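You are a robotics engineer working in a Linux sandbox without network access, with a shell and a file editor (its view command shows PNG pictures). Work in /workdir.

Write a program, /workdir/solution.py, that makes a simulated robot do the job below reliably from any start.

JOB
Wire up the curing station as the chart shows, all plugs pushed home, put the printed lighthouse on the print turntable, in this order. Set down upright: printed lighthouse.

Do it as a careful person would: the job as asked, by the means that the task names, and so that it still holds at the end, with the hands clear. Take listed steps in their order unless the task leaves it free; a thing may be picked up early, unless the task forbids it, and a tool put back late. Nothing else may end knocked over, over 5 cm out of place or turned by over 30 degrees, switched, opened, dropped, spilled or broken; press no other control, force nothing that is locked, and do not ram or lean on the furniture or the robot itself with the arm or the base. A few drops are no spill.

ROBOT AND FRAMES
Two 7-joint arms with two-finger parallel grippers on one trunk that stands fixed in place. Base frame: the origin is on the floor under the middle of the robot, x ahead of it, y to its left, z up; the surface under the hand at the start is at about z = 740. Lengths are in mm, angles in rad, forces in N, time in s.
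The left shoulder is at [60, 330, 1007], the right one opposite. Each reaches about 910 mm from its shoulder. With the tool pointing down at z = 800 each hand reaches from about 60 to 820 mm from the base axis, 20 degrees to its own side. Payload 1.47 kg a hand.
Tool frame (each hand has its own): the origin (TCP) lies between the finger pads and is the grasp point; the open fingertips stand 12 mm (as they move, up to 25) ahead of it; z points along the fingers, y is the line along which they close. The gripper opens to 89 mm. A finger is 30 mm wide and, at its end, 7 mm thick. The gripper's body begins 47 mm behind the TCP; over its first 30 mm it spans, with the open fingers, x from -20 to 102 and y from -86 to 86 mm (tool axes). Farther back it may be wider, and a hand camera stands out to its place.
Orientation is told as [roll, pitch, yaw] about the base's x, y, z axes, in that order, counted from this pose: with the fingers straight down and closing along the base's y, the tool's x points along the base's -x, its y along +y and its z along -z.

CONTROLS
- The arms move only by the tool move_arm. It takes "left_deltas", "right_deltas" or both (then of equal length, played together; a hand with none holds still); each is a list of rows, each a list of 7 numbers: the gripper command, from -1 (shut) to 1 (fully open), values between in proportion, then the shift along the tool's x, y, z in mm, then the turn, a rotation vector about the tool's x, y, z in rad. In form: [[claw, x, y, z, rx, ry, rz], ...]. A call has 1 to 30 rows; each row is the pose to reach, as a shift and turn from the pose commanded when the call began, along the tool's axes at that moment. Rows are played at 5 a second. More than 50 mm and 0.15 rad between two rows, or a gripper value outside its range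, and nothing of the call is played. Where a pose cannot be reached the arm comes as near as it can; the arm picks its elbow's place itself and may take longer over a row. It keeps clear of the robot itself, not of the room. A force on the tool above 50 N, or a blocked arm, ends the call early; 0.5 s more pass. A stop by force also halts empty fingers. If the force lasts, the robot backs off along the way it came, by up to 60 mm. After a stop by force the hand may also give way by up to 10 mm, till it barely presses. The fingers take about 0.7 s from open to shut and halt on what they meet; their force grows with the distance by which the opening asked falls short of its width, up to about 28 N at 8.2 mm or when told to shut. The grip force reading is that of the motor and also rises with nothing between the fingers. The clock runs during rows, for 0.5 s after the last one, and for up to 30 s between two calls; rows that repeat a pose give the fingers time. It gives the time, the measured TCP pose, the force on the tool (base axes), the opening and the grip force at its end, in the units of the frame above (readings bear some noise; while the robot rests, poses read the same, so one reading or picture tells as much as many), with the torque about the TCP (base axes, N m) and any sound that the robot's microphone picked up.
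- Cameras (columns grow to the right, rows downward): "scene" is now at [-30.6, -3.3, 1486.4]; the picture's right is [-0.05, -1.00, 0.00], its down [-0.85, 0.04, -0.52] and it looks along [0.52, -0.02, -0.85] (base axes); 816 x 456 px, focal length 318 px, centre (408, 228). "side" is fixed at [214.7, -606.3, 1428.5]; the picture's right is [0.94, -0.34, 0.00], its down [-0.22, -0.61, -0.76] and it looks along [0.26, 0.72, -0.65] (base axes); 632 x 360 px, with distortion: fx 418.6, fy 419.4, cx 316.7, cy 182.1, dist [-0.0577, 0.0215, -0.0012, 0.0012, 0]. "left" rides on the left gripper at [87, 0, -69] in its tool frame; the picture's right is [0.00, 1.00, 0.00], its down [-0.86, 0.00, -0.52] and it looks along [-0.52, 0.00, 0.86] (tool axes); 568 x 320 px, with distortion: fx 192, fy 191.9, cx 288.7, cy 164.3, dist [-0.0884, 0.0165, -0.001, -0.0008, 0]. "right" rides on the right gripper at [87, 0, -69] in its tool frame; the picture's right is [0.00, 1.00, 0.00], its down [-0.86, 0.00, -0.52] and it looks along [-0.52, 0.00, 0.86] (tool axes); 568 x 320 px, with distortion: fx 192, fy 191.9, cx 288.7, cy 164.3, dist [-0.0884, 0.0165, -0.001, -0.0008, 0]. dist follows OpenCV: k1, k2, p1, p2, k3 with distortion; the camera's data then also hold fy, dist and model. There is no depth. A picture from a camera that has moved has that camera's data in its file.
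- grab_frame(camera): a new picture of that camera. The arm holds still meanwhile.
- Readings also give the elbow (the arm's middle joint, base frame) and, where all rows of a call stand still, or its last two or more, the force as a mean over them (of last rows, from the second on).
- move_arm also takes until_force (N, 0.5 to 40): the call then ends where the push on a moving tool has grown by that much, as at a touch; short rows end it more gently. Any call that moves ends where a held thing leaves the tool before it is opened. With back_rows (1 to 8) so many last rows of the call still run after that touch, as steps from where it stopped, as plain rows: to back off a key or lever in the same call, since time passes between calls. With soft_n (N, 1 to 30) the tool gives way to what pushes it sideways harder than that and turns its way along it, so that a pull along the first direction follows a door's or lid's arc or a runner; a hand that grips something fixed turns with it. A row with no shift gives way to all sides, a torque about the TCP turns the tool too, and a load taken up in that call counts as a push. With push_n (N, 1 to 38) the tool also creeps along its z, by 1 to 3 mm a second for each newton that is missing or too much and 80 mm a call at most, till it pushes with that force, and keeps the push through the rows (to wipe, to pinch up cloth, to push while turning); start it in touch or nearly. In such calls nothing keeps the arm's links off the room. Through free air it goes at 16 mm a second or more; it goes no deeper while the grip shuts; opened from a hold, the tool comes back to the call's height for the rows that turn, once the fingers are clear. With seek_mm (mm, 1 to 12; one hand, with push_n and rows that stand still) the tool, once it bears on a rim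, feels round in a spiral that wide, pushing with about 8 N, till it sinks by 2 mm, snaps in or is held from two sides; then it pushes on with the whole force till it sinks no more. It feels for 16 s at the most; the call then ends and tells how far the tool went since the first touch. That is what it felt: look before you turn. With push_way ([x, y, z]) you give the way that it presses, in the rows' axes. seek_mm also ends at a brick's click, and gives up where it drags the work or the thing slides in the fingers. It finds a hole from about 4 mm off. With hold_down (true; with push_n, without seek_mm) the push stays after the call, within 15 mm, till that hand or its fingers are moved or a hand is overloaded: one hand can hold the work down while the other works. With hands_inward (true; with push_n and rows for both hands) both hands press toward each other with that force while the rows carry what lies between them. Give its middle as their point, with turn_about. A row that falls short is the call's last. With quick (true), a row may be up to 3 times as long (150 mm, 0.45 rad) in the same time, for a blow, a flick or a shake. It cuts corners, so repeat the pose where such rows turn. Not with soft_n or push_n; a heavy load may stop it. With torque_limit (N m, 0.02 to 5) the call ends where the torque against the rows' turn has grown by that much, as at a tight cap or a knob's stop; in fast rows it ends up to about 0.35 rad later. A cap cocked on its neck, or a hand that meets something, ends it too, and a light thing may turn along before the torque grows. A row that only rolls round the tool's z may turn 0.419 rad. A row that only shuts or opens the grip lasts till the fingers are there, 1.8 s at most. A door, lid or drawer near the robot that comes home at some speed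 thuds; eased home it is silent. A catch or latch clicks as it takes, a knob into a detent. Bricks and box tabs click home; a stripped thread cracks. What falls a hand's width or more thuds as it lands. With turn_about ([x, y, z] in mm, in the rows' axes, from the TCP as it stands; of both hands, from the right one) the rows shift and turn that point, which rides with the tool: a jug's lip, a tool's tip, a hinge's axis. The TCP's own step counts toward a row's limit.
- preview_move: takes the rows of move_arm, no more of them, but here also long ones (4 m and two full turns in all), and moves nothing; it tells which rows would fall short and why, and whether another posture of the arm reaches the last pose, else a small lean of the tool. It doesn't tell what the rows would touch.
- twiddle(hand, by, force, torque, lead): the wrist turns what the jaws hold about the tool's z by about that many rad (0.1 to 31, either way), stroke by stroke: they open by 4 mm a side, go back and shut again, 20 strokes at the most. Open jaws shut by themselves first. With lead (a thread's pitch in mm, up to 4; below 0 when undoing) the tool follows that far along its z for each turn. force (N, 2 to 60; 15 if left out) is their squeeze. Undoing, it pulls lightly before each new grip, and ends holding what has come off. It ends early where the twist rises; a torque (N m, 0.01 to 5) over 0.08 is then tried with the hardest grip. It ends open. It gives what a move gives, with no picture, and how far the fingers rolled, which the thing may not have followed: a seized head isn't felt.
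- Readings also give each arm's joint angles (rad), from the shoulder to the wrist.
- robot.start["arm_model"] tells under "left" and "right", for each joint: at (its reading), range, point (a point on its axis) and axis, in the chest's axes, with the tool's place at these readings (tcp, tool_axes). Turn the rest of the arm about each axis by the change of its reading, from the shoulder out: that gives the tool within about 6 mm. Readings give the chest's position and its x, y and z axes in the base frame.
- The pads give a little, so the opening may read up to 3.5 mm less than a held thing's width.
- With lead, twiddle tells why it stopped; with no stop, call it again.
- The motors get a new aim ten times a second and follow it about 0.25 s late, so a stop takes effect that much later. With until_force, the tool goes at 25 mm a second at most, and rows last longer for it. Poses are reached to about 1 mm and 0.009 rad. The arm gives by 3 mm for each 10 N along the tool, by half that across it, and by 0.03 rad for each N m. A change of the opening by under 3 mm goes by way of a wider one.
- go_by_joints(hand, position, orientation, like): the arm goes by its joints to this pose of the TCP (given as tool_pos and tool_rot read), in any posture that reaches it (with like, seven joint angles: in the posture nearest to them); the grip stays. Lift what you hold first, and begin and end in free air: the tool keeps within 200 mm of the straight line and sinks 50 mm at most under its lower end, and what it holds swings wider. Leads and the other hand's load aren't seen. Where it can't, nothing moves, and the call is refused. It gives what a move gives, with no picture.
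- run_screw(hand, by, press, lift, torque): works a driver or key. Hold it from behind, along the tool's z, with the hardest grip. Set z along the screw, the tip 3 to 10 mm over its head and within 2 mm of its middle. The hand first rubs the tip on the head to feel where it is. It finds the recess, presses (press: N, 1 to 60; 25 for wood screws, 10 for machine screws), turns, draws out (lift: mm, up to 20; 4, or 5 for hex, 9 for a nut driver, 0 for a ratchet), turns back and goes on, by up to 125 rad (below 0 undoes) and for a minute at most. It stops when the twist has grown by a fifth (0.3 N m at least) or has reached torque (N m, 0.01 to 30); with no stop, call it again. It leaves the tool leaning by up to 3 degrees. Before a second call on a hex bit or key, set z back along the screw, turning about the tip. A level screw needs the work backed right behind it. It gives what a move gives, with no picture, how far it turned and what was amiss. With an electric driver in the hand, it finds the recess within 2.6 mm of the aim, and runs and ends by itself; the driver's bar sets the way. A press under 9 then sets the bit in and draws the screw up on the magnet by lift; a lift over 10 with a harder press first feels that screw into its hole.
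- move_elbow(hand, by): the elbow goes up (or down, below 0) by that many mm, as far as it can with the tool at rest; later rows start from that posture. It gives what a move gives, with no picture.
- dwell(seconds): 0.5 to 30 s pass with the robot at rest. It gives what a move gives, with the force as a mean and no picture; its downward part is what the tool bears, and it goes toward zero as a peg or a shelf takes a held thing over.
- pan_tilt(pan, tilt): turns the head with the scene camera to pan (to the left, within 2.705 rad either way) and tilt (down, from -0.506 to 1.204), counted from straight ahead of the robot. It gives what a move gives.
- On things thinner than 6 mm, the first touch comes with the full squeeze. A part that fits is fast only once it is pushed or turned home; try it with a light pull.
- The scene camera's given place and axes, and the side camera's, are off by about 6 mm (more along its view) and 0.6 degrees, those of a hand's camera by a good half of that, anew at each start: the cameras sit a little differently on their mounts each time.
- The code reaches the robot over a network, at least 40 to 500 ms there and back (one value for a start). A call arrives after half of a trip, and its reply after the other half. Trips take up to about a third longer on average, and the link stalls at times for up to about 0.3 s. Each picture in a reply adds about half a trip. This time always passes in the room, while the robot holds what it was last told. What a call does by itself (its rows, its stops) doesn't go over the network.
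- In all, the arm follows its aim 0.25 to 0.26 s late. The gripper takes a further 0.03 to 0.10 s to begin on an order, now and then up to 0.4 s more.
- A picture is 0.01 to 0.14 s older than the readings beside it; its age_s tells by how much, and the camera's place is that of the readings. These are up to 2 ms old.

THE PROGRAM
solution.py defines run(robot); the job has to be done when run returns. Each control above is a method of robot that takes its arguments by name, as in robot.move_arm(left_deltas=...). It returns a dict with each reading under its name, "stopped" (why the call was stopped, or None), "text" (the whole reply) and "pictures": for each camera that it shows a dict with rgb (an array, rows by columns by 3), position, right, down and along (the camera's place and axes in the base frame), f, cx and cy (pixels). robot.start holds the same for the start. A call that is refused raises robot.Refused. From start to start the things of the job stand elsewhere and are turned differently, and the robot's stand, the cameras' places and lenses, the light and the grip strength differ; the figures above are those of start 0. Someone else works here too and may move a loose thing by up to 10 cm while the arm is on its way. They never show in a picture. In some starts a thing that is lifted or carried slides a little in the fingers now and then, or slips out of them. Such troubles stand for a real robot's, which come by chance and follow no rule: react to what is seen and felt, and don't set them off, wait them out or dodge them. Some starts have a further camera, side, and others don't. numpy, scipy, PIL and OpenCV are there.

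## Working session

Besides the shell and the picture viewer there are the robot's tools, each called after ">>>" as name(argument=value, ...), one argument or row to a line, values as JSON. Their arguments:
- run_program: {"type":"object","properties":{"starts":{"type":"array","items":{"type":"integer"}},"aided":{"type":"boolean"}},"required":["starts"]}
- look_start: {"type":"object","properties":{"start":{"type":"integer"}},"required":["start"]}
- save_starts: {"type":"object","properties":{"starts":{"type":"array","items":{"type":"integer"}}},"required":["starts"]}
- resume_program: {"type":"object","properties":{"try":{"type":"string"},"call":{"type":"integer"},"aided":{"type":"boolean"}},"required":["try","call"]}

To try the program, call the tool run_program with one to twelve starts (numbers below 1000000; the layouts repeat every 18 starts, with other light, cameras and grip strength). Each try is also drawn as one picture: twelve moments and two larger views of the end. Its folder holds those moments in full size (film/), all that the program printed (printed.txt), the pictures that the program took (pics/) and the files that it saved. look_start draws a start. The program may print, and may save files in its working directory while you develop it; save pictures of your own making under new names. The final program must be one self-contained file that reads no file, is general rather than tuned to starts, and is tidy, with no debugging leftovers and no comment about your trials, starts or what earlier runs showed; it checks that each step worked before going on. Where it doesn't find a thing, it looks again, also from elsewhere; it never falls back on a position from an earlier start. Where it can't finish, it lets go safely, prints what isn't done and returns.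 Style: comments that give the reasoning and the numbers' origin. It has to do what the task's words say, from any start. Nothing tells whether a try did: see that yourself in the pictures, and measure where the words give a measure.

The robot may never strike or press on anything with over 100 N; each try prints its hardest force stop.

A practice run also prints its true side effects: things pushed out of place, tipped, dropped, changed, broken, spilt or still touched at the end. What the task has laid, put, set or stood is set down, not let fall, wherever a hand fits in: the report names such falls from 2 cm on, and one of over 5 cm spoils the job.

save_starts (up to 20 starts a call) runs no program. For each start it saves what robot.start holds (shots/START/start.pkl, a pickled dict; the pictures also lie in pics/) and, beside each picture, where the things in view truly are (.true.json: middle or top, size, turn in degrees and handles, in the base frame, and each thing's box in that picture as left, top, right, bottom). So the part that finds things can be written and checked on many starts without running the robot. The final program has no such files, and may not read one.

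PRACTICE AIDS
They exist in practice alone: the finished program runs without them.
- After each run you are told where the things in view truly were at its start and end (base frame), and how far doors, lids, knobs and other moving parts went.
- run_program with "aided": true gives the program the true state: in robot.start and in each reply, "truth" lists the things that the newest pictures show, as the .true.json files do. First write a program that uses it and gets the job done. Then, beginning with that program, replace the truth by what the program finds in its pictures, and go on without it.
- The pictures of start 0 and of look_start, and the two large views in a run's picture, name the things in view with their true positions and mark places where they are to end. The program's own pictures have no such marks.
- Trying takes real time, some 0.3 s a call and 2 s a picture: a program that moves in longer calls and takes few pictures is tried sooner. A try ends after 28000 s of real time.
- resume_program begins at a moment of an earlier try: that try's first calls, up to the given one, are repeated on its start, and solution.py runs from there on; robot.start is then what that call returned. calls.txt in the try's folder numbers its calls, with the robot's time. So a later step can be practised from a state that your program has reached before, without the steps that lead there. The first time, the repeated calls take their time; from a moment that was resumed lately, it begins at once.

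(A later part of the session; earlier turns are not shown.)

```bash
cd /workdir && cat src/a_head.py src/f_grasp.py src/g_arms.py
```

```text
"""Wire the curing station as its chart shows, then stand the lighthouse on the turntable."""
import contextlib
import functools
import itertools
from collections import Counter, namedtuple

import cv2
import numpy as np
from scipy import ndimage, sparse
from scipy.optimize import least_squares
from scipy.sparse.csgraph import dijkstra
from scipy.spatial import cKDTree
from scipy.spatial.transform import Rotation

# ---------------------------------------------------------------- the bench and its things (mm)
# The station's boxes are screwed down in one row.  All work is planned in the station's frame:
# origin on the bench under the middle of the timer's front, x into the boxes, y along the row.
# Sizes were measured by triangulation with the hand cameras.
BENCH_Z = 740.0                                 # in the base frame; the sockets refine it
RING_Z, PIN_Z = 35.2, 35.8                      # height of a socket's ring and of a seated plug
PORT_Y = (69.0, 23.0, -23.0, -69.0)             # timer ports 1 to 4
DEVICE_Y = (290.0, 170.0, -170.0, -290.0)       # the devices' sockets
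SOCKET_Y = PORT_Y + DEVICE_Y
RING_RADIUS, HOLE_RADIUS = 11.0, 3.4
TURNTABLE = np.array([42.5, -170.0, 76.0])      # the middle of its plate, which is 64 mm across

# Hue (degrees), chroma (against the white-balanced bench) and allowed hue error of each colour.
# Red and yellow get a narrow gate because the wood of the bench's edge lies between them.
COLOURS = {'red': (2, 0.68, 14), 'yellow': (48, 0.82, 11), 'green': (132, 0.35, 30),
           'blue': (-138, 0.55, 20), 'purple': (-95, 0.30, 17)}
LEADS = ('red', 'yellow', 'green', 'blue')
HANDS = ('left', 'right')
SIDE, OTHER = {'left': 1.0, 'right': -1.0}, {'left': 'right', 'right': 'left'}
TOOL_DOWN = np.diag([-1.0, 1.0, -1.0])          # tool axes at roll = pitch = yaw = 0
AHEAD, LEFT, UP = np.eye(3)


class Trouble(Exception):
    """A step did not work out; the caller looks again and tries anew."""


class OutOfReach(Trouble):
    """An arm has not got to where it was sent."""


SETBACKS = (Trouble, ValueError, IndexError, cv2.error)     # a picture that makes no sense may also break a fit


def turned(rotvec):
    return Rotation.from_rotvec(rotvec).as_matrix()


def euler(roll, pitch, yaw):
    return Rotation.from_euler('xyz', [roll, pitch, yaw]).as_matrix()


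def heading(yaw):
    return np.array([np.cos(yaw), np.sin(yaw), 0.0])


def wrap(angle):
    return (angle + np.pi) % (2 * np.pi) - np.pi


def norm(vector):
    return float(np.linalg.norm(vector))


class Frame:
    """A place with three axes (the columns of a matrix)."""

    def __init__(self, place=np.zeros(3), axes=np.eye(3)):
        self.place, self.axes = np.array(place, float), axes

    def outer(self, points):
        """Points given in this frame, told in the frame that it stands in."""
        return self.place + np.asarray(points) @ self.axes.T

    def inner(self, points):
        return (np.asarray(points) - self.place) @ self.axes

    def carry(self, frame):
        return Frame(self.outer(frame.place), self.axes @ frame.axes)

    def relate(self, frame):
        return Frame(self.inner(frame.place), self.axes.T @ frame.axes)

    def nudged(self, step):
        """This frame shifted and turned (rotation vector) along its own axes."""
        return self.carry(Frame(step[:3], turned(step[3:])))

    @property
    def yaw(self):
        return float(np.arctan2(self.axes[1, 0], self.axes[0, 0]))

    @property
    def rise(self):
        """The angle by which the x axis points above level."""
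        return float(np.arcsin(np.clip(self.axes[2, 0], -1, 1)))


def level_frame(x, y, z, yaw):
    return Frame([x, y, z], euler(0.0, 0.0, yaw))


# ---------------------------------------------------------------- planning a grasp
# A grip frame has its origin at the TCP; unturned, the fingers point down, close along y, and the
# hand camera is behind (-x).  The narrowly opened fingertips end this far below the TCP.
FINGER_LENGTH, FINGER_HALF_WIDTH, FINGER_THICKNESS = 24.7, 15.0, 7.0
TIPS_BEHIND = 5.0           # of a plug's middle, so that its nose stands 3 mm out of the fingers
DEEP, SHALLOW = 1.4, 4.8    # fingertips over the bench; the second clears a 3.6 mm cable
PLUG_OPENING = 24.0
# The hand bulges 46 mm forward above the fingers, so it leans back while it plugs in: a little to
# miss the fan, which stands 25 mm behind the fronts, and more for the lamp's panel, flush with them.
LEAN, LAMP_LEAN, LAMP_Y = 0.12, 0.35, DEVICE_Y[3]
# A hand that takes a plug backwards may have its camera towards the boxes; this lean lifts it 13 mm over them.
BACKWARD_LEAN = -0.2

# The fingers come down at the entry and close at the grip; covered: a cable lies over the nose.
Grasp = namedtuple('Grasp', 'cost opening entry grip covered')


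def lean_at(y):
    return LAMP_LEAN if y == LAMP_Y else LEAN


def grip_frame(place, yaw=0.0, lean=0.0):
    """With lean the fingertips point forward, away from the camera."""
    return Frame(place, euler(0.0, -lean, yaw))


def shifted(frame, by):
    return Frame(frame.place + by, frame.axes)


def raised(frame, by):
    return shifted(frame, by * UP)


def at_height(frame, z):
    return raised(frame, z - frame.place[2])


def tip_drop(lean):
    """How far the fingers' lowest corner lies under the TCP."""
    return FINGER_LENGTH * np.cos(lean) + FINGER_HALF_WIDTH * abs(np.sin(lean))


def plug_grip(plug, lean):
    """The grip that takes in nearly the whole height of a plug's body."""
    return plug.carry(grip_frame([-TIPS_BEHIND - FINGER_LENGTH * np.sin(lean), 0.0,
                                  DEEP - PLUG_HALF_WIDTH + tip_drop(lean)], 0.0, lean))


def grip_for(target, held):
    """The grip frame that brings a thing, held as given, to the target frame."""
    return target.carry(held.relate(Frame()))


def clears_station(grip):
    """Whether fingers, knuckles, body and camera stay off the boxes and what stands on them."""
    points = [[x, side * y, z] for side in (-1, 1) for x, y, z in (
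        (15, 21, -25), (-15, 21, -25), (18, 36, 20), (-18, 36, 20), (20, 55, 47), (-20, 55, 47),
        (25, 65, 77), (-25, 65, 77), (46, 15, 85), (40, 45, 110), (-102, 45, 47), (-110, 45, 80))]
    x, y, z = grip.outer(points).T
    # The boxes are 70 high, knob and plates 82, fan and lamp 165.
    boxes = (np.abs(y) < 350) & ((x > -2) & (z < 72) | (x > 12) & (z < 84))
    tall = (x > 22) & (np.abs(y - 170) < 55) | (x > 0) & (np.abs(y + 315) < 40)
    return not np.any(boxes | tall & (z < 165))


class Surroundings:
    """What lies round a plug, mapped along and across it: flat on the bench, and raised."""
    STEP = 1.5
    ALONG, ACROSS = np.arange(-90.0, 90.1, STEP), np.arange(-30.0, 30.1, STEP)

    def __init__(self, views, colour, plug):
        self.plug = plug
        ground = level_frame(*plug.place[:2], max(plug.place[2] - PLUG_HALF_WIDTH, 0.0), plug.yaw)
        levels = [ground.outer(grid(z * UP, AHEAD, self.ALONG, LEFT, self.ACROSS)) for z in np.arange(2.0, 45.0, 3.0)]
        layers = np.array([agreed(views, COLOURS, level, plug) for level in levels])
        foreign = np.delete(layers[4:], list(COLOURS).index(colour), 1)     # higher than the plug itself
        self.low, self.high, self.foreign = (ndimage.uniform_filter(part.max((0, 1)), 2)
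                                             for part in (layers[:2], layers[2:], foreign))

    def grasp(self, lean, backwards=False):
        """The best way for the fingers to get round the plug.

        They come down where nothing raised lies under them and slide along the plug, which pushes a
        cable that lies over it out of the way.  They pass over cables that are flat on the bench.
        """
        way, lean = (-1, BACKWARD_LEAN) if backwards else (1, lean)
        low, high = self.low[::way, ::way], self.high[::way, ::way]
        # A cable that runs between the fingers would be lifted with the plug.
        between = self.foreign[::way, np.abs(self.ACROSS) < 10].max(1)
        covered = high[(self.ALONG > 0) & (self.ALONG < 30)][:, np.abs(self.ACROSS) < 14].max() > 0.3
        # The footprint of a fingertip, with 1 to 2 mm to spare all round.
        size = round((2 * FINGER_HALF_WIDTH + 4) / self.STEP), round((FINGER_THICKNESS + 1) / self.STEP)
        low, high = ndimage.maximum_filter(low, size), ndimage.maximum_filter(high, size)
        high = np.maximum(high, ndimage.uniform_filter1d(between, size[0] // 2)[:, None])
        tilt = way * np.clip(self.plug.rise, -0.2, 0.2)
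        grip = plug_grip(Frame(self.plug.place, euler(0.0, -tilt, self.plug.yaw + np.pi * backwards)), lean)

        def under_fingers(layer, slide, aside, opening):
            across = aside + np.array([-0.5, 0.5]) * (opening + FINGER_THICKNESS)
            return float(layer[np.searchsorted(self.ALONG + self.STEP / 2, slide - TIPS_BEHIND),
                               np.searchsorted(self.ACROSS + self.STEP / 2, across)].max())

        def frame_at(slide, aside, tips):
            frame = shifted(grip, euler(0.0, 0.0, grip.yaw) @ [slide, aside, 0.0])
            return at_height(frame, max(grip.place[2], tips + tip_drop(grip.rise)))

        best = Grasp(np.inf, PLUG_OPENING, grip, grip, covered)
        for slide in np.arange(-60.0, 55.0, 3.0):
            end = np.clip(slide, -6.0, 0.0)
            if not (clears_station(frame_at(slide, 0.0, DEEP)) and clears_station(frame_at(end, 0.0, DEEP))):
                continue
            for opening, aside in ((PLUG_OPENING, 0.0), (20.0, 0.0), (PLUG_OPENING, -2.5), (PLUG_OPENING, 2.5)):
                blocked = np.clip(under_fingers(high, slide, aside, opening) - 0.2, 0, 0.3) / 0.3
                flat = slide == end and max(under_fingers(low, slide, aside, opening), blocked) < 0.25
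                tips = DEEP if flat else SHALLOW
                # Steeply leaning fingers that are also shallow would hold little more than an edge.
                cost = (4.0 * blocked + abs(slide) / 60 + 0.6 * (slide != end)
                        + 0.1 * (aside != 0 or opening < PLUG_OPENING) + 1.5 * (abs(lean) > LEAN and not flat))
                if cost < best.cost:
                    best = Grasp(cost, opening, frame_at(slide, aside, tips), frame_at(end, 0.0, tips),
                                 covered or (slide < end and blocked < 0.3))
        return best


# ---------------------------------------------------------------- the arms
TRAVEL_Z = 140.0            # TCP height at which the fingers pass over everything on the bench


class Arms:
    """Moves the hands through grip frames given in the station's frame."""
    # Joint angles of either arm: elbow up, with all joints far from their ends; and the upper arm
    # leaning forward, from where the shoulder does not wind up to its end as the arm stretches.
    POSTURE, FORWARD = [1.2, -0.5, -0.6, 2.1, -0.3, 1.5, -2.45], [0.3, 0.45, 0.6, 1.6, -0.3, 1.1, -1.9]

    def __init__(self, robot):
        self.robot, self.reading = robot, robot.start
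        self.station = {hand: Frame(BENCH_Z * UP) for hand in HANDS}
        self.mount = {hand: np.zeros(6) for hand in HANDS}
        self.opening = {hand: self.gap(hand) for hand in HANDS}
        self.heard = ''

    def grip(self, hand):
        return self.station[hand].relate(Frame(self.reading[f'{hand}_tool_pos'],
                                               euler(*self.reading[f'{hand}_tool_rot'])))

    def gap(self, hand):
        return self.reading[f'{hand}_finger_gap']

    def look(self, hand):
        return View(self.robot.grab_frame(camera=hand)['pictures'][hand], self.station[hand], self.mount[hand])

    @property
    def shoulders(self):
        return {hand: flat(self.station[hand].inner([60.0, 330.0 * SIDE[hand], 0.0])) for hand in HANDS}

    def stretch(self, hand, places):
        """The level distance from the shoulder; the arm reaches about 725 mm with the tool down."""
        return np.abs(flat(np.array(places)) - self.shoulders[hand])

    def parked(self, hand):
        """High beside the robot: out of the other arm's way and of the scene camera's sight."""
        return self.station[hand].relate(Frame([330.0, 400.0 * SIDE[hand], 1050.0]))

    def rise(self, hand):
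        """The way straight up to the height of travel."""
        here = self.grip(hand)
        return [at_height(here, TRAVEL_Z)] if here.place[2] < TRAVEL_Z - 10 else []

    def alone(self, hand, way):
        """The ways of both hands: one rises and goes its way, the other gets out of it."""
        other = OTHER[hand]
        return {hand: self.rise(hand) + list(way), other: self.rise(other) + [self.parked(other)]}

    def _between(self, hand, way, step, turn):
        """Frames from the present one along the way, at most step and turn apart."""
        def coordinates(frame):
            roll, pitch, yaw = Rotation.from_matrix(frame.axes).as_euler('xyz')
            # The wrist turns far outward but little inward, so yaw is counted accordingly.
            return np.array([*frame.place, roll, pitch, SIDE[hand] * (wrap(SIDE[hand] * yaw - 1.3) + 1.3)])

        corners = [coordinates(frame) for frame in [self.grip(hand)] + list(way)]
        frames = []
        for start, end in zip(corners, corners[1:]):
            count = int(max(norm(end[:3] - start[:3]) / step, np.abs(end[3:] - start[3:]).sum() / turn)) + 1
            frames += [Frame(at[:3], euler(*at[3:])) for at in np.linspace(start, end, count + 1)[1:]]
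        return frames

    def _rows(self, hand, start, frames):
        claw = float(np.clip(self.opening[hand] / 44.5 - 1, -1, 1))
        steps = [start.relate(frame) for frame in frames]
        return [[claw, *(TOOL_DOWN @ step.place).tolist(),
                 *(TOOL_DOWN @ Rotation.from_matrix(step.axes).as_rotvec()).tolist()] for step in steps]

    def _paths(self, ways, step, turn):
        paths = {hand: self._between(hand, way, step, turn) for hand, way in ways.items()}
        length = max(map(len, paths.values()))
        return {hand: path + path[-1:] * (length - len(path)) for hand, path in paths.items()}

    def _play(self, starts, paths, **options):
        """One call of move_arm; returns why it was stopped, if it was."""
        try:
            self.reading = self.robot.move_arm(**options, **{
                f'{hand}_deltas': self._rows(hand, starts[hand], path) for hand, path in paths.items()})
        except self.robot.Refused as refusal:
            raise Trouble(f'a move was refused ({refusal})')
        self.heard += self.reading.get('heard') or ''
        dbg_move(self, paths, options)  #dbg
        return self.reading['stopped']

    def hindrance(self, ways):
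        """What would keep the hands from going these ways, in the preview's words; empty if nothing."""
        for step in (30.0, 60.0, 120.0, 400.0):     # the finest rows that fit into one call
            paths = self._paths(ways, step, step / 300)
            if max(map(len, paths.values())) <= 30:
                break
        try:
            reply = self.robot.preview_move(**{f'{hand}_deltas': self._rows(hand, self.grip(hand), path[:30])
                                               for hand, path in paths.items()})
        except self.robot.Refused:
            return 'refused'
        dbg('   preview', {k: v for k, v in reply.items() if 'short' in k} or reply['text'][:60])  #dbg
        return ' '.join(str(why) for key, why in reply.items() if 'fall short' in key)

    def reaches(self, ways):
        return not self.hindrance(ways)

    def ready_for(self, hand, way):
        """Readies one empty hand to go this way alone; tells whether it can.

        Far across the body the shoulder winds up to its end at 3.05 rad, and the hand can then no longer rise.
        """
        if abs(self.reading[f'{hand}_joint angles'][0]) > 2.8 or 'joint 1' in self.hindrance(self.alone(hand, way)):
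            dbg('   READYING', hand, self.reading[f'{hand}_joint angles'])  #dbg
            self.stretch_out(hand)
        return self.reaches(self.alone(hand, way))

    def move_both(self, ways, step=45.0, **options):
        """Plays the ways; tells whether the touch that until_force asks for ended them."""
        paths = self._paths(ways, step, 0.13)
        if step > 10.0:         # after quick rows the arm needs one more to settle
            paths = {hand: path + path[-1:] for hand, path in paths.items()}
        starts = {hand: self.grip(hand) for hand in ways}
        while any(paths.values()):
            stopped = self._play(starts, {hand: path[:30] for hand, path in paths.items()}, **options)
            if stopped and 'as much as was asked' in stopped:
                return True
            if stopped:
                raise (OutOfReach if 'other arm' in stopped else Trouble)(stopped)
            starts = {hand: path[:30][-1] for hand, path in paths.items()}
            paths = {hand: path[30:] for hand, path in paths.items()}
            if any(norm(self.grip(hand).place - start.place) > 12.0 for hand, start in starts.items()):
                raise OutOfReach('an arm fell short of its goal')
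        return False

    def move(self, hand, *way, step=45.0, **options):
        return self.move_both({hand: way}, step, **options)

    def move_alone(self, hand, *way):
        """With both hands empty.  Arms that are crossed, hinder each other or wind up are parked first."""
        if SIDE[hand] * self.grip(OTHER[hand]).place[1] < 150.0:
            with contextlib.suppress(OutOfReach):
                self.move_both(self.alone(hand, way))
                return
        self.park()
        self.move_both(self.alone(hand, way))

    def get_up(self, hand):
        """Rises.  Near its shoulder a leaning hand cannot, as the elbow folds to its end; it is then set upright."""
        here = self.grip(hand)
        for frame in (at_height(here, TRAVEL_Z), grip_frame([*here.place[:2], TRAVEL_Z], here.yaw)):
            if self.rise(hand):
                with contextlib.suppress(OutOfReach):
                    self.move(hand, frame)

    def innermost_first(self):
        """The order in which the hands can go outward without meeting."""
        return sorted(HANDS, key=lambda hand: SIDE[hand] * self.grip(hand).place[1])

    def park(self):
        """One hand after the other, and once more for one that the other has held up."""
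        dbg('   PARK')  #dbg
        for hand in self.innermost_first() * 2:
            self.get_up(hand)
            if not self.unwind(hand) and norm(self.grip(hand).place - self.parked(hand).place) > 12.0:
                with contextlib.suppress(OutOfReach):
                    self.move(hand, *self.rise(hand), self.parked(hand))

    def set_fingers(self, hand, opening):
        self.opening[hand] = opening
        self.move(hand, self.grip(hand), step=1.0)

    def take_posture(self, hand, joints, place):
        """Goes by the joints to a place in the base frame; only from up high, as the tool may sink by 50 mm."""
        if self.grip(hand).place[2] > 250.0:
            with contextlib.suppress(self.robot.Refused):
                self.reading = self.robot.go_by_joints(hand=hand, position=place,
                                                       orientation=[0.0, 0.0, 0.0], like=joints)
                dbg('   POSTURE', hand, self.reading[f'{hand}_joint angles'], self.reading['stopped'])  #dbg

    def unwind(self, hand):
        """Where two of its axes line up, an arm may slip into a posture in which it reaches little; True if it had."""
        if np.abs(np.subtract(self.reading[f'{hand}_joint angles'], self.POSTURE))[:5].max() < 2.0:
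            return False
        dbg('   UNWIND', hand, self.reading[f'{hand}_joint angles'])  #dbg
        # The wrist may be at its inward end, so the hand turns outward as it goes on up.
        for frame in (at_height(self.grip(hand), 300.0), self.parked(hand)):
            with contextlib.suppress(OutOfReach):
                self.move(hand, grip_frame(frame.place, 0.9 * SIDE[hand]))
        self.take_posture(hand, self.POSTURE, self.station[hand].outer(self.parked(hand).place).tolist())
        return True

    def make_ready(self, hand):
        """The hand rises; it shuts with its next move, when no cable is left between the fingers."""
        self.get_up(hand)
        self.unwind(hand)
        self.opening[hand] = 0.0

    def stretch_out(self, hand):
        """Readies one arm for its longest reach."""
        self.move_alone(hand, self.parked(hand))
        self.take_posture(hand, self.FORWARD, [400.0, -80.0 * SIDE[hand], 1020.0])

    def seek(self, hand):
        """Feels for a hole ahead and pushes into it; the caller judges by the outcome."""
        here = self.grip(hand)
        self._play({hand: here}, {hand: [here]}, push_n=20.0, seek_mm=5.0, push_way=(TOOL_DOWN @ here.axes[0]).tolist())

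    def press(self, hand, force):
        """Pushes the held plug ahead with this force, and takes away the side loads that would jam it."""
        for _ in range(5):
            excess = self.reading[f'{hand}_wrist_force'] @ self.station[hand].axes + force * AHEAD
            if np.abs(excess).max() < 1.5:
                return
            # The arm gives by 1 mm for 2.2 N; slightly shorter steps do not overshoot.
            self.move(hand, shifted(self.grip(hand), excess / [2.6, 4.0, 4.0]), step=10.0)
```

```bash
cd /workdir && cat src/h_plan.py; cat build.py
```

```text
# ---------------------------------------------------------------- planning the order of moves
# A plug that is merely carried hooks its lead into any that lies on top of it, so such a lead is
# lifted right off the bench, which draws its other plug out.  Finished leads hang over the places
# where the others lie, so some plugs are first laid farther back.  Costs are counted in moves.
Plug = namedtuple('Plug', 'place yaw seated')       # the place is complex, as seen from above
# End 0 belongs in the left socket.  A lifted lead's other plug is let down at the landing, else that is None.
Move = namedtuple('Move', 'colour end goal landing')
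Tangle = namedtuple('Tangle', 'lays covers')        # covers[a, b]: how often lead a passes under lead b

# The cable as an elastic rod, fitted to measured courses.  At rest it has two straight legs and turns
# by half a circle over its middle 9 links; two joints at each end lie within the plug.
REST_TURN = np.pi * np.clip((np.arange(LINKS) - 13) / 9, 0, 1)
JOINTS = np.diff(np.eye(LINKS), axis=0)
STIFFNESS = (JOINTS.T @ np.diag([50.0] * 2 + [1.0] * (LINKS - 5) + [50.0] * 2) @ JOINTS
             + np.diag([1e3] + [0] * (LINKS - 1)))      # the first link is held
FRICTION = 5e-4             # on a loose plug's three points, as against a joint's stiffness
LINKS_BEFORE = np.tri(LINKS + 1, LINKS, -1)
GIRTH = np.array([PLUG_HALF_WIDTH] * 3 + [CABLE_RADIUS] * (LINKS - 5) + [PLUG_HALF_WIDTH] * 3)


def ramp(value, low, high):
    """0 at low and 1 at high, in proportion between them."""
    return min(max((value - low) / (high - low), 0.0), 1.0)


def crowding(course, place, part=slice(None)):
    """What a lead near a plug adds to the cost of taking it: the fingers need 20 mm, and courses are foretold to 20."""
    return 6.0 * ramp((np.abs(course - place) - GIRTH)[part].min(), 52.0, 8.0) ** 2


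def strain(end, place, other):
    """The cost of two plugs of one lead lying crossed, or so far apart that one drags the other."""
    return (3.0 * ramp((1 - 2 * end) * (place - other).imag, 55.0, -60.0)
            + 10.0 * ramp(abs(place - other), 260.0, 400.0) ** 1.5)


def inward(hand, yaw):
    """The cost of a turn of the wrist: it turns little inward, and the long way round twists the lead."""
    return 3.0 * ramp(-SIDE[hand] * yaw, 0.6, 1.6)


def splayed(end, place, other):
    """A plug on the bench as its cable wants it: square to the line to the other plug, and turned outward."""
    way = 1 - 2 * end
    return Plug(place, np.angle(-1j * way * (place - other)) + way * 0.6 * ramp(abs(place - other), 65.0, 250.0), False)


class Lay:
    """One lead, as seen or as foretold."""

    def __init__(self, plugs, course):
        self.plugs, self.course = plugs, course
        self.loose = [end for end in (0, 1) if not plugs[end].seated]
        # A plug is also hard to take beside its own cable, or askew just before the boxes.
        self.awkward = [crowding(course, plug.place, part)
                        + 3.0 * ramp(plug.place.real + 30.0 * abs(plug.yaw), -45.0, -15.0)
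                        for plug, part in zip(plugs, (slice(9, None), slice(-9)))]


@functools.lru_cache(20000)
def foretold(end, goal, other):
    """How a lead lies once one plug is at its goal: it bends as little as the hold on the other plug allows."""
    way, nose = 1 - 2 * end, goal.place + PLUG_HALF_LENGTH * np.exp(1j * goal.yaw)
    anchors = other.place + PLUG_HALF_LENGTH * np.exp(1j * other.yaw) * np.arange(-1, 2)
    rest = headings = goal.yaw + np.pi + way * REST_TURN
    for _ in range(7):
        links = LEAD_LENGTH / LINKS * np.exp(1j * headings)
        slip, levers = nose + LINKS_BEFORE[-3:] @ links - anchors, LINKS_BEFORE[-3:] * 1j * links
        pulls = levers.conj().T * (1.0 if other.seated else FRICTION) / np.hypot(np.abs(slip), 14.0)
        step = np.linalg.solve(STIFFNESS + (pulls @ levers).real, STIFFNESS @ (rest - headings) - (pulls @ slip).real)
        headings = headings + step * min(1.0, 0.7 / (np.abs(step).max() + 1e-9))
    course = nose + LINKS_BEFORE @ (LEAD_LENGTH / LINKS * np.exp(1j * headings))
    return Lay((goal, other if other.seated else Plug(course[-2], wrap(headings[-1]), False))[::way], course[::way])


@functools.lru_cache(200000)
def meeting(lay, other):
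    """How often two leads cross, and how the other crowds each plug of the first."""
    return len(crossings(lay.course, other.course)), *(crowding(other.course, plug.place) for plug in lay.plugs)


class Planner:
    """Finds moves that hook no leads together and leave no plug buried, by looking a few moves ahead."""
    DEPTH, WIDTH = 3, 8
    LIFT = 0.8              # a lifted lead lands less exactly than a carried plug
    SNAG = 0.8              # for each lead that it may take along on its way out
    HOOK = 5.0              # for each lead that a carried plug's cable passes under
    SPOTS = [complex(x, y) for x in (-75, -120, -165, -205, -235) for y in range(-300, 301, 30)]

    def __init__(self, survey, shoulders, shifts):
        self.shoulders, self.shifts = shoulders, shifts
        lays, self.goals = {}, {}
        for colour, course in survey.courses.items():
            sockets = survey.sockets[colour]
            lays[colour] = Lay(tuple(Plug(flat(plug.place), plug.yaw, y in survey.filled)
                                     for plug, y in zip(survey.plugs[colour], sockets)), flat(course))
            self.goals[colour] = foretold(0, *(Plug(flat(seat(y).place), 0.0, True) for y in sockets))
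        self.start = Tangle(lays, {pair: len(links) for pair, links in survey.below.items()})
        self.handling = functools.lru_cache(None)(self.handling)

    # ------------------------------------------------------------ what a tangle will cost
    def handling(self, plug, goal):
        """The cost of a move for the better arm; each reaches about 725 mm from its shoulder."""
        return 1.0 + min(3.0 * ramp(max(abs(plug.place - at), abs(goal.place - at)), 700.0, 800.0)
                         + max(inward(hand, plug.yaw), inward(hand, goal.yaw)) for hand, at in self.shoulders.items())

    def finishing(self, tangle, colour, done):
        """What it will cost to plug in one lead after those that are done."""
        lay, goal = tangle.lays[colour], self.goals[colour]
        others = [(name, self.goals[name] if name in done else other)
                  for name, other in tangle.lays.items() if name != colour]
        covers = sum(meeting(lay, other)[0] if name in done else tangle.covers[colour, name] for name, other in others)
        costs = [self.handling(lay.plugs[end], goal.plugs[end]) + lay.awkward[end]
                 + sum(meeting(lay, other)[1 + end] for _, other in others) for end in lay.loose]
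        carried = sum(costs) + self.HOOK * covers
        if len(costs) == 1:
            return carried
        carried += min(strain(end, goal.plugs[end].place, lay.plugs[1 - end].place) for end in lay.loose)
        return min(carried, min(costs) + 1.5 + self.LIFT + self.SNAG * covers)

    def outlook(self, tangle):
        """The cost of the rest, if the leads are plugged in one after the other in the best order."""
        unfinished = frozenset(colour for colour, lay in tangle.lays.items() if lay.loose)

        @functools.lru_cache(None)
        def rest(done):
            return min((self.finishing(tangle, colour, done) + rest(done | {colour})
                        for colour in unfinished - done), default=0.0)

        return rest(frozenset())

    # ------------------------------------------------------------ the moves
    def moves(self, lay, colour, end):
        socket, other = self.goals[colour].plugs[end], lay.plugs[1 - end].place
        yield Move(colour, end, socket, None)
        for spot in self.SPOTS:
            if strain(end, spot, other) < 0.8 and abs(spot - lay.plugs[end].place) > 30.0:
                yield Move(colour, end, splayed(end, spot, other), None)
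            if len(lay.loose) == 2 and spot.real < -100.0:      # a dangling plug is kept well off the boxes
                if strain(end, socket.place, spot) < 0.8:
                    yield Move(colour, end, socket, splayed(1 - end, spot, socket.place))
                beside = spot + 100j * (1 - 2 * end)
                yield Move(colour, end, splayed(end, beside, spot), splayed(1 - end, spot, beside))

    def after(self, tangle, move):
        """The cost of a move, but for that of the grasp, and the tangle that it leaves."""
        colour, end, goal, landing = move
        old, covers = tangle.lays[colour], dict(tangle.covers)
        partner = landing or old.plugs[1 - end]
        new = foretold(end, goal, partner)
        cost = self.handling(old.plugs[end], goal) + strain(end, goal.place, partner.place) + self.LIFT * bool(landing)
        # Things stand beside the leads' part of the bench, and what hangs over its edge cannot be seen.
        cost += 3.0 * ramp(np.abs(new.course.imag).max(), 310.0, 360.0) + ramp(new.course.real.min(), -310.0, -550.0)
        # Let down far behind the other plug, a cable may topple the wrong way and form a loop.
        cost += 2.0 * ramp((partner.place - goal.place).real, 70.0, 220.0)
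        # A lead that has been shifted about before has evidently gained less from it than was foretold.
        cost += 0.0 if goal.seated else 0.1 + 0.4 * self.shifts[colour]
        for name, other in tangle.lays.items():
            if name != colour:
                cost += 0.4 * sum(meeting(new, other)[1 + loose] for loose in new.loose)
                cost += (self.SNAG if landing else self.HOOK) * covers[colour, name]
                covers[name, colour] = meeting(new, other)[0]
                covers[colour, name] *= not landing
        return cost, Tangle({**tangle.lays, colour: new}, covers)

    @staticmethod
    def grasp_cost(tangle, move):
        lay = tangle.lays[move.colour]
        return lay.awkward[move.end] + sum(meeting(lay, other)[1 + move.end]
                                           for other in tangle.lays.values() if other is not lay)

    def spot_instead(self, move):
        """Where on the bench to lay a plug that has not gone into its socket."""
        _, tangle = self.after(self.start, move)
        outcomes = {other.goal: self.after(tangle, other) for other in self.moves(tangle.lays[move.colour], *move[:2])}
        costs = {goal: cost + self.outlook(after) + abs(goal.place - move.goal.place) / 200
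                 for goal, (cost, after) in outcomes.items() if not goal.seated}
        return min(costs, key=costs.get, default=Plug(move.goal.place - 90.0, 0.0, False))

    def plan(self, first_cost):
        """The best series of moves; first_cost tells what the grasp for a first move costs."""
        beam = [(0.0, 0.0, (), self.start)]
        for _ in range(self.DEPTH):
            best = {}
            for total, spent, moves, tangle in beam:
                options = [move for colour, lay in tangle.lays.items()
                           for end in lay.loose for move in self.moves(lay, colour, end)]
                if not options:
                    best[moves] = (total, spent, moves, tangle)
                for move in options:
                    cost, after = self.after(tangle, move)
                    cost += spent + (self.grasp_cost(tangle, move) if moves else first_cost(move))
                    rest = self.outlook(after)
                    cost += 0.05 * rest         # the worst is not to be put off
                    # Plans that differ only in their spots or their order would crowd out all others.
                    kind = tuple(sorted((*step[:2], step.goal.seated) for step in moves + (move,)))
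                    if cost + rest < best.get(kind, (np.inf,))[0]:
                        best[kind] = (cost + rest, cost, moves + (move,), after)
            beam = sorted(best.values(), key=lambda plan: plan[0])[:self.WIDTH]
        dbg_plan(beam)  #dbg
        return beam[0][2] if beam else ()


import glob,sys,re
src=''.join(open(f).read() for f in sorted(glob.glob('/workdir/src/*.py')))
if len(sys.argv)>2: src+=open(sys.argv[2]).read()
if sys.argv[1]=='dev': src+=open('/workdir/devtail.py').read()
else: src=''.join(l for l in src.splitlines(True) if not l.rstrip().endswith('#dbg'))
compile(src,'solution.py','exec')
open('/workdir/solution.py','w').write(src); print(len(src.splitlines()),'lines')
```

```bash
cd /workdir && cat src/i_job.py
```

```text
# ---------------------------------------------------------------- the job
HOVER = 55.0                # over the grip: the camera then has 1.3 px to the mm on the plug
# TCP x, y (to the hand's own side), z, yaw (outward) and lean of the views of the sockets.
CALIBRATION_POSES = ((-150, 150, 140, -0.4, 0.5), (-70, 120, 98, 0.35, 0.1),
                     (-110, -20, 160, -0.2, 0.0), (-90, 60, 98, 0.0, 0.35))
# From the first pose both hand cameras together see the bench from its edge to the sockets.
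SURVEY_POSES = ((-200, 120, 175, 0.0, 0.0), (-235, 200, 210, 0.0, 0.0), (-140, 160, 150, 0.0, 0.0))


def mirrored(hand, x, y, z, yaw, lean):
    return grip_frame([x, SIDE[hand] * y, z], SIDE[hand] * yaw, lean)


def get_bearings(arms):
    """Finds the station for each arm and returns the two sockets of each lead, left one first."""
    for pan, tilt in ((0.0, 0.95), (0.0, 0.75), (0.3, 0.9), (-0.3, 0.9)):
        try:
            arms.move_alone('left', arms.parked('left'))
            arms.robot.pan_tilt(pan=pan, tilt=tilt)
            scene = View(arms.robot.grab_frame(camera='scene')['pictures']['scene'])
            station = find_station(scene)
            rows = read_chart(scene)
            views = {hand: [] for hand in HANDS}
            for hand in HANDS:
                arms.station[hand] = station
                arms.make_ready(hand)
                for pose in CALIBRATION_POSES:
                    arms.move_alone(hand, mirrored(hand, *pose))
                    views[hand].append(arms.look(hand))
                    if len(views[hand]) == 1:
                        arms.station[hand] = shift_station(views[hand][0], station)
                station, arms.mount[hand] = calibrate(views[hand], arms.station[hand])
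                arms.station[hand] = station
                arms.move_alone(hand, mirrored(hand, -175, 260, 175, 0.0, 0.0))      # out of the other's way
                dbg(hand, station, arms.mount[hand].round(3))  #dbg
            devices = ring_colours(views['left'] + views['right'])
            return {colour: sorted((port, devices[colour]), reverse=True) for colour, port in zip(rows, PORT_Y)}
        except SETBACKS as trouble:
            print(f'Looking again: {trouble}.')
    raise Trouble('the station and its chart could not be made out')


# How a move is made: the plug as it lies, the hand, and whether that takes it with the pin towards the camera.
Step = namedtuple('Step', 'cost move plug hand backwards grasp')


def frame_of(plug):
    """A planned plug's frame: on the bench, or just before its socket."""
    if plug.seated:
        return seat(plug.place.imag, Wiring.PIN_DEPTH + 28.0)
    return level_frame(plug.place.real, plug.place.imag, PLUG_HALF_WIDTH, plug.yaw)


def lean_for(plug):
    return lean_at(plug.place.imag) if plug.seated else LEAN


class Wiring:
    ROUNDS = 36             # a dozen moves, and room for new tries at each
    PIN_DEPTH = PIN_TIP - PLUG_HALF_LENGTH - 1.0
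    LOW, HIGH = 62.0, 200.0     # a carried plug: just over the seated ones, and with its whole cable in the air
    TOP = 500.0             # a lifted plug: the other one then dangles over everything
    SPAN = 280.0            # from plug to plug; beyond that the cable begins to pull
    TENSION = 4.0           # N; a lead that slides freely needs far less
    FLAT_GRIP, EDGE_GRIP = 14.8, 20.6       # the widest openings that go with a body's 14 mm side and its diagonal

    def __init__(self, arms, sockets):
        self.arms, self.sockets = arms, sockets
        self.colours = {y: colour for colour, ys in sockets.items() for y in ys}
        self.filled = set()     # sockets
        self.tries = []         # the steps that have been begun
        self.shifts = Counter()     # how often each lead has been moved without being plugged in
        self.pushes, self.edge_grips = Counter(), Counter()     # by socket: later pushes, and grips across the edges

    def missing(self):
        return [f'the {colour} lead\'s {"timer" if y in PORT_Y else "device"} end'
                for y, colour in self.colours.items() if y not in self.filled]

    def run(self, lighthouse):
        looks = stowings = 0
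        for _ in range(self.ROUNDS):
            try:
                survey = self.survey(SURVEY_POSES[looks % len(SURVEY_POSES)])
                lighthouse.hanging = bool(self.filled)
                if not self.missing():
                    if self.check_seats():
                        return
                elif stowings < 4 and lighthouse.in_the_way(survey.views):
                    stowings += 1
                    lighthouse.bring(onto_turntable=False)
                elif len(survey.courses) < len(LEADS) and looks < len(SURVEY_POSES) - 1:
                    looks += 1          # a plug is hidden; if it is from everywhere, the others may uncover it
                else:
                    looks += 1          # after a setback the next look is from elsewhere
                    planner = Planner(survey, self.arms.shoulders, self.shifts)
                    self.take_step(self.choose(survey, planner), survey, planner)
                    looks = 0
            except SETBACKS as trouble:
                print(f'Trying anew: {trouble}.')
                self.let_go()
        raise Trouble('the wiring does not come right')

    def survey(self, pose):
        arms = self.arms
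        for hand in arms.innermost_first():
            arms.make_ready(hand)       # shut fingers hide the least
            arms.move(hand, *arms.rise(hand), mirrored(hand, *pose))
        if max(map(arms.gap, HANDS)) > 2.0:
            raise Trouble('a lead hangs in the fingers')
        survey = Survey([arms.look(hand) for hand in HANDS], self.sockets)
        dbg_survey(self.arms, survey)  #dbg
        self.filled = survey.filled
        return survey

    # ------------------------------------------------------------ which plug next
    def tries_at(self, colour, plug):
        return [step for step in self.tries if step.move.colour == colour and norm(step.plug.place - plug.place) < 25.0]

    def choose(self, survey, planner):
        """The first step of the best plan that an arm can make."""
        arms, limits = self.arms, {}        # from which stretch on a kind of move has proved out of reach

        @functools.lru_cache(None)
        def surroundings(colour, end):
            return Surroundings(survey.views, colour, survey.plugs[colour][end])

        @functools.lru_cache(None)
        def takings(colour, end, lean):
            """The ways of taking a plug: cost, hand, backwards, grasp."""
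            plug, found = survey.plugs[colour][end], []
            # A plug that still lies where it was reached for is better taken in another way, or later.
            failed = [(old.hand, old.backwards) for old in self.tries_at(colour, plug)]
            for backwards in (False, True):
                grasp = surroundings(colour, end).grasp(lean, backwards)
                for hand in HANDS:
                    cost = grasp.cost + inward(hand, grasp.grip.yaw) + 4.0 * backwards
                    found.append((cost + len(failed) + 2.0 * failed.count((hand, backwards)), hand, backwards, grasp))
            dbg('   option', colour, end, lean, 'grasp', round(found[0][3].cost, 2), 'tries', failed)  #dbg
            return found

        def stretch_for(hand, move):
            ends = [survey.plugs[move.colour][move.end].place, frame_of(move.goal).place]
            # High over the landing, the arm has about 90 mm less reach.
            return max(*arms.stretch(hand, ends),
                       90.0 + abs(move.landing.place - arms.shoulders[hand]) if move.landing else 0.0)

        def kind(hand, backwards, move):
            return hand, backwards, move.colour, move.end, move.goal.seated, bool(move.landing)

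        def best_step(move):
            plug, steps = survey.plugs[move.colour][move.end], []
            for cost, hand, backwards, grasp in takings(move.colour, move.end, lean_for(move.goal)):
                stretch = stretch_for(hand, move)
                cost += inward(hand, wrap(move.goal.yaw + np.pi * backwards))
                if backwards and move.goal.seated or stretch > limits.get(kind(hand, backwards, move), np.inf):
                    cost = np.inf
                steps.append(Step(cost + stretch / 5000 + 6.0 * ramp(stretch, 700, 900),
                                  move, plug, hand, backwards, grasp))
            return min(steps, key=lambda step: step.cost)

        for _ in range(12):
            moves = planner.plan(lambda move: best_step(move).cost)
            if not moves:
                break
            step = best_step(moves[0])
            way, onward = self.ways_of(step, survey)
            if clears_station(onward[-2]) and arms.ready_for(step.hand, way + onward):
                return step
            stretch = stretch_for(step.hand, step.move) - 20.0 if arms.reaches(arms.alone(step.hand, way)) else 0.0
            limits[kind(step.hand, step.backwards, step.move)] = stretch
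        raise Trouble('no plug can be taken as things are seen from here')

    def ways_of(self, step, survey):
        """The hand's way down to the plug, and its way on from there to the goal."""
        grip, move = step.grasp.grip, step.move
        goal = seat(move.goal.place.imag, -3.0) if move.goal.seated else frame_of(move.goal)
        return ([at_height(grip, TRAVEL_Z), step.grasp.entry, grip],
                [grip_for(frame, grip.relate(step.plug)) for frame in self.flight(survey, move, step.plug) + [goal]])

    def flight(self, survey, move, start):
        """The frames through which a plug is carried, up to just before or over its goal.

        Raised and drawn back, it peels its cable off the bench and lets it down anew, on top of all
        else.  But a cable that stays under another would lift that, so then the plug is kept low.
        """
        other, goal = flat(survey.plugs[move.colour][1 - move.end].place), frame_of(move.goal)
        covered = survey.covered_at(move.colour)
        peeled = bool(move.landing) or not covered.size

        def aloft(frame, other):
            z = self.HIGH if peeled else self.LOW
            back = min(0.35 * z * peeled, max(frame.place[0] + 240.0, 0.0))
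            frame = level_frame(frame.place[0] - back, frame.place[1], z, frame.yaw)
            room = np.sqrt(max(self.SPAN ** 2 - abs(flat(frame.place) - other) ** 2, 0.0))
            return at_height(frame, np.clip(room, self.LOW, z))

        def dangling(place, z):
            """Nose up, for a longer reach; the cable then comes down about 40 mm behind the plug."""
            return Frame([np.clip(place.real + 40.0, -280.0, -55.0), place.imag, z],
                         euler(0.0, -0.4 * ramp(z, 200.0, 400.0), 0.0))

        frames = [aloft(start, other)]
        if move.landing:
            # Pulled up from where it lies under others, a cable slides through without dragging them along.
            over = flat(along(survey.courses[move.colour], covered)).mean() if covered.size else other
            # The other plug touches down 35 mm ahead and topples the way that the cable is then laid.
            course = foretold(move.end, move.goal, move.landing).course[::2 * move.end - 1]
            other, pin = course[1], course[1] + 1.4 * (course[0] - course[2])
            frames += [dangling(over, 300.0), dangling(over, self.TOP), dangling(pin, self.TOP),
                       dangling(pin, 425.0), dangling(course[8], 340.0), dangling(course[15], 250.0)]
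        # Turning near the boxes would swing the hand against them.
        last = shifted(goal, -20.0 * AHEAD) if move.goal.seated else goal
        frames.append(aloft(last, other))
        return frames + ([raised(last, 20.0), goal] if move.goal.seated else [raised(goal, 22.0)])

    # ------------------------------------------------------------ one plug
    def take_step(self, step, survey, planner):
        arms, move, hand = self.arms, step.move, step.hand
        dbg_step(step, planner, survey)  #dbg
        self.tries.append(step)
        self.shifts[move.colour] += not move.goal.seated
        plug, views = self.sight_plug(step, survey)
        grasp = Surroundings(views, move.colour, plug).grasp(lean_for(move.goal), step.backwards)
        if not np.isfinite(grasp.cost):
            raise Trouble(f'the {move.colour} plug lies too near the boxes')
        dbg('   grasp', round(grasp.cost, 2), grasp.opening, plug.relate(grasp.entry), 'covered', grasp.covered)  #dbg
        # A twisted cable may have rolled the plug onto an edge.  That feels like a plug with a stray cable
        # beside it, so a wide grip is trusted only if no cable is near or nothing else has worked.
        trusted = survey.room_at(move.colour, move.end) > 20.0 or len(self.tries_at(move.colour, plug)) > 3
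        held = self.pick_plug(hand, move.colour, plug, grasp, self.EDGE_GRIP if trusted else self.FLAT_GRIP)
        flight = [grip_for(frame, held) for frame in self.flight(survey, move, plug)]
        if arms.move(hand, *flight, step=25.0, until_force=self.TENSION):
            print(f'The {move.colour} lead is caught.')
            self.lay_down(hand, grasp.grip)
        elif not move.goal.seated:
            self.lay_down(hand, grip_for(frame_of(move.goal), held))
        elif not self.plug_in(hand, held, move.goal.place.imag):
            self.lay_down(hand, grip_for(frame_of(planner.spot_instead(move)), held))

    def sight_plug(self, step, survey):
        """Brings the hand over the plug; returns the plug's frame as seen from near, and the views."""
        arms, hand, colour = self.arms, step.hand, step.move.colour
        arms.opening[hand] = PLUG_OPENING
        hover, (way, onward) = raised(step.grasp.grip, HOVER), self.ways_of(step, survey)
        arms.move_alone(hand, way[0])
        # Only now is it known on which side the elbow has come out.
        if not arms.ready_for(hand, way + onward):
            raise Trouble(f'the {hand} arm cannot carry the {colour} plug from where it lies')
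        arms.move_alone(hand, way[0], hover)
        near = [arms.look(hand)]
        plug = fit_shape(near, colour, PLUG, step.plug, (6, 6, 0, 0, 0, 0.2), (9.0, 3.5))
        if likeness(near, colour, PLUG, plug) < 0.66 or norm(plug.place - step.plug.place) > 9.0:
            raise Trouble(f'the {colour} plug is no longer where it was')

        def lies_flat():
            return plug.place[2] < PLUG_HALF_WIDTH + 1.3 and abs(plug.rise) < 0.06

        plug = fit_shape(survey.views + near, colour, PLUG, plug, (3, 3, 3, 0, 0.1, 0.1), (3.5,))
        dbg('   3 views', plug); dbg_truth(self.arms, colour)  #dbg
        if not lies_flat():
            # It may rest on a cable; a second near view, from the side, tells its height and tilt.
            sides = [raised(shifted(hover, way * 70.0 * hover.axes[:, 1]), 10.0) for way in (-1, 1)]
            for side in sorted(sides, key=lambda frame: frame.place[0] + 0.3 * arms.stretch(hand, frame.place)):
                if clears_station(side) and arms.reaches({hand: [side]}):
                    arms.move(hand, side)
                    near.append(arms.look(hand))
                    arms.move(hand, hover)
                    plug = fit_shape(near, colour, PLUG, plug, (3, 3, 3, 0, 0.1, 0.1), (3.5,))
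                    dbg('   2 near views', plug)  #dbg
                    break
        if lies_flat():
            level = level_frame(*plug.place[:2], PLUG_HALF_WIDTH, plug.yaw)
            plug = fit_shape(near, colour, PLUG, level, (3, 3, 0, 0, 0, 0.1), (3.5,))
        if any(norm(plug.place - seat(y).place) < 8.0 for y in self.filled):
            raise Trouble(f'that {colour} plug is in its socket already')
        return plug, survey.views + near

    def pick_plug(self, hand, colour, plug, grasp, widest):
        """Takes the plug off the bench and returns its frame in the grip."""
        arms, grip = self.arms, grasp.grip
        arms.opening[hand] = grasp.opening
        arms.move(hand, at_height(grasp.entry, arms.grip(hand).place[2]), raised(grasp.entry, 24.0), step=15.0)
        if arms.move(hand, grasp.entry, step=4.0, until_force=4.0):
            if arms.grip(hand).place[2] > grasp.entry.place[2] + 5.0:
                raise Trouble(f'the fingers met something over the {colour} plug')
            # They stand on a cable; a little higher they let it lie and still reach the plug.
            grip = at_height(grip, arms.grip(hand).place[2] + 1.0)
            arms.move(hand, at_height(grasp.entry, grip.place[2]), step=4.0)
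        if norm((grip.place - grasp.entry.place)[:2]) > 3.0:
            arms.move(hand, grip, step=4.0, until_force=6.0)

        # The plug may have been nudged on the way, so the last word is that of a new picture.
        for corrections in range(3):
            view, here = arms.look(hand), arms.grip(hand)
            now = fit_shape([view], colour, PLUG, plug, (6, 4, 0, 0, 0, 0.2))
            wanted = at_height(now.carry(plug.relate(grip)), here.place[2])
            miss = here.relate(wanted)
            dbg('   before closing', now, round(likeness([view], colour, PLUG, now), 2), 'miss', miss)  #dbg
            if likeness([view], colour, PLUG, now) < 0.6 or abs(miss.place[1]) > 7.0 or abs(miss.yaw) > 0.5:
                raise Trouble(f'the {colour} plug is not between the fingers')
            if abs(miss.place[0]) < 2.5:
                break
            if corrections == 2:
                raise Trouble(f'the {colour} plug gives way before the fingers')
            arms.move(hand, wanted, step=4.0, until_force=6.0)
        # A first closing to just the body's width finds a stray cable without crushing it.
        for opening in (13.0, 0.0):
            arms.set_fingers(hand, opening)
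            if not 12.5 < arms.gap(hand) < widest:
                raise Trouble(f'the fingers did not close on the {colour} plug alone')

        # Closing centres the plug and turns it into line; its place along the fingers stays.
        here = arms.grip(hand)
        held = here.relate(now)
        held = Frame(held.place * [1, 0, 1], euler(0.0, -held.rise, np.pi * (held.axes[0, 0] < 0)))
        way = [raised(here, 4.0)]
        if grasp.covered:       # the nose is drawn out from under the cable before it is lifted
            way.append(shifted(way[0], -35.0 * heading(here.yaw)))
        arms.move(hand, *way, raised(way[-1], 20.0), step=12.0)
        return held

    def plug_in(self, hand, held, y):
        """Pushes the plug that is held before its socket home; False if it is still in the hand."""
        arms, colour = self.arms, self.colours[y]
        if arms.gap(hand) < 11.0:
            raise Trouble(f'the {colour} plug slipped out of the fingers')
        if arms.gap(hand) > self.FLAT_GRIP and self.edge_grips[y] < 2:
            # It might roll under the push, so it first gets two chances to come to lie flat.
            print(f'The {colour} plug is held by its edges.')
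            self.edge_grips[y] += 1
            return False
        view, here = arms.look(hand), arms.grip(hand)
        now = fit_shape([view], colour, PLUG, here.carry(held), (4, 0.5, 0, 0, 0, 0))
        dbg('   in hand', held, 'slip', here.carry(held).relate(now), round(likeness([view], colour, PLUG, now), 2)); dbg_truth(self.arms, colour, hand)  #dbg
        if likeness([view], colour, PLUG, now) < 0.6 or norm(here.carry(held).place - now.place) > 5.0:
            print(f'The {colour} plug has shifted in the fingers.')
            return False
        held = here.relate(now)

        def out():
            """How far the plug is out of home, if it has kept its place in the fingers."""
            return seat(y).place[0] - arms.grip(hand).outer(held.place)[0]

        arms.heard = ''
        if not arms.move(hand, grip_for(seat(y, self.PIN_DEPTH + 5.0), held), step=5.0, until_force=8.0):
            # Firm enough for the catch, but a pin that meets the rim does not shift the plug in the grip.
            arms.move(hand, grip_for(seat(y, self.PIN_DEPTH + 2.0), held), grip_for(seat(y, -9.0), held),
                      step=2.0, until_force=15.0)
            if 'snap' not in arms.heard:
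                dbg('   SEEK from', round(out(), 1))  #dbg
                arms.press(hand, 2.0)
                arms.seek(hand)
            self.press_home(hand)
        snapped, left_out = 'snap' in arms.heard, out()
        dbg('   home', snapped, 'depth', round(left_out, 1))  #dbg
        if not snapped and left_out > 4.0:
            print(f'The {colour} plug did not go in.')
            arms.move(hand, shifted(arms.grip(hand), -45.0 * AHEAD), step=8.0)
            return False
        self.release(hand, PLUG_OPENING)
        if not snapped or left_out > 2.5:
            self.push_again(y)
        return True

    def press_home(self, hand):
        """The catch has 2 mm of play.  A light push is left, or the hand would spring ahead as it opens."""
        self.arms.press(hand, 11.0)
        self.arms.press(hand, 3.0)

    def release(self, hand, opening):
        self.arms.set_fingers(hand, opening)
        self.arms.move(hand, raised(self.arms.grip(hand), 45.0), step=20.0)

    def drop_off(self, hand):
        """Lets go on the bench.  The cable turns a freed plug, which then jams between narrow fingers."""
        arms, low = self.arms, self.arms.grip(hand)
        for opening in (45.0, 70.0):
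            self.release(hand, opening)
            arms.set_fingers(hand, 9.0)
            if arms.gap(hand) < 11.0:
                return
            arms.move(hand, low, step=5.0, until_force=3.0)
        self.release(hand, 70.0)

    def lay_down(self, hand, grip):
        arms = self.arms
        here = arms.grip(hand)
        if norm((here.place - grip.place)[:2]) > 10.0:
            z = max(here.place[2], grip.place[2] + self.LOW)
            arms.move(hand, at_height(here, z), at_height(grip, z), raised(grip, 22.0), step=20.0)
        arms.move(hand, raised(grip, -3.0), step=2.0, until_force=3.0)      # slowly, as the bench is hard
        self.drop_off(hand)

    def let_go(self):
        """After a setback: lays a plug that is still held on the bench and lifts the hands."""
        arms = self.arms
        for hand in HANDS:
            here = arms.grip(hand)
            try:
                if arms.opening[hand] == 0.0 and arms.gap(hand) > 2.0 and here.place[2] > 45.0:
                    clear = shifted(here, min(-90.0 - here.place[0], 0.0) * AHEAD)
                    arms.move(hand, clear, step=10.0)
                    arms.move(hand, at_height(clear, tip_drop(here.rise) + DEEP), step=3.0, until_force=3.0)
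                    self.drop_off(hand)
                elif here.place[2] < 45.0 and here.place[0] < -50.0:
                    self.drop_off(hand)
                elif here.place[2] < 85.0:
                    self.release(hand, PLUG_OPENING)
            except Trouble as trouble:
                print(f'While letting go: {trouble}.')

    # ------------------------------------------------------------ are they home?
    def view_of_socket(self, y):
        arms = self.arms
        hand = min(HANDS, key=lambda hand: arms.stretch(hand, ring_at(y)))
        arms.make_ready(hand)
        arms.move_alone(hand, *(grip_frame([-50.0, y, z], 0.0, LEAN) for z in (TRAVEL_Z, 105.0)))
        return hand, arms.look(hand)

    def standing_out(self, view, y):
        """How far the view shows a plug out of home."""
        colour = self.colours[y]
        plug = fit_shape([view], colour, PLUG, seat(y), (4, 1, 0, 0, 0, 0.05))
        dbg('   seat', colour, y, 'out', round(seat(y).place[0] - plug.place[0], 2), plug, round(likeness([view], colour, PLUG, plug), 2))  #dbg
        if likeness([view], colour, PLUG, plug) < 0.5:
            raise Trouble(f'the {colour} plug is not in its socket')
        return seat(y).place[0] - plug.place[0]

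    def push_again(self, y):
        """Pushes a plug that stands out home.  One that has withstood two such pushes is jammed, and is drawn out."""
        arms, colour = self.arms, self.colours[y]
        hand, view = self.view_of_socket(y)
        grip = plug_grip(seat(y, min(self.standing_out(view, y), 6.0) + 1.0), lean_at(y))
        arms.opening[hand] = PLUG_OPENING
        arms.move(hand, at_height(grip, arms.grip(hand).place[2]), raised(grip, 26.0), step=20.0)
        if arms.move(hand, grip, step=4.0, until_force=4.0):
            raise Trouble(f'the fingers met something beside the {colour} plug')
        arms.set_fingers(hand, 0.0)
        self.pushes[y] = (self.pushes[y] + 1) % 3
        if self.pushes[y]:
            print(f'Pushing the {colour} plug home again.')
            arms.move(hand, shifted(grip, 20.0 * AHEAD), step=2.0, until_force=20.0)
            self.press_home(hand)
            self.release(hand, PLUG_OPENING)
        else:
            print(f'Drawing the jammed {colour} plug out.')
            arms.move(hand, shifted(grip, -20.0 * AHEAD), step=3.0)
            self.let_go()

    def check_seats(self):
        """Looks at every plug from near, since a pull on a cable can draw one out; True if all were home."""
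        doubtful = []
        for ys in np.reshape(sorted(self.colours, reverse=True), (-1, 2)):
            _, view = self.view_of_socket(ys.mean())
            dbg_truth(self.arms)  #dbg
            # A small gap that a firm push has not taken away is an error of the picture.
            # Before a device's ring, which has its colour, a plug seems about 1 mm farther out.
            doubtful += [y for y in ys if self.standing_out(view, y)
                         > (3.0 if self.pushes[y] else 1.1) + 0.8 * (y in DEVICE_Y)]
        for y in doubtful:
            self.push_again(y)
        return not doubtful
```

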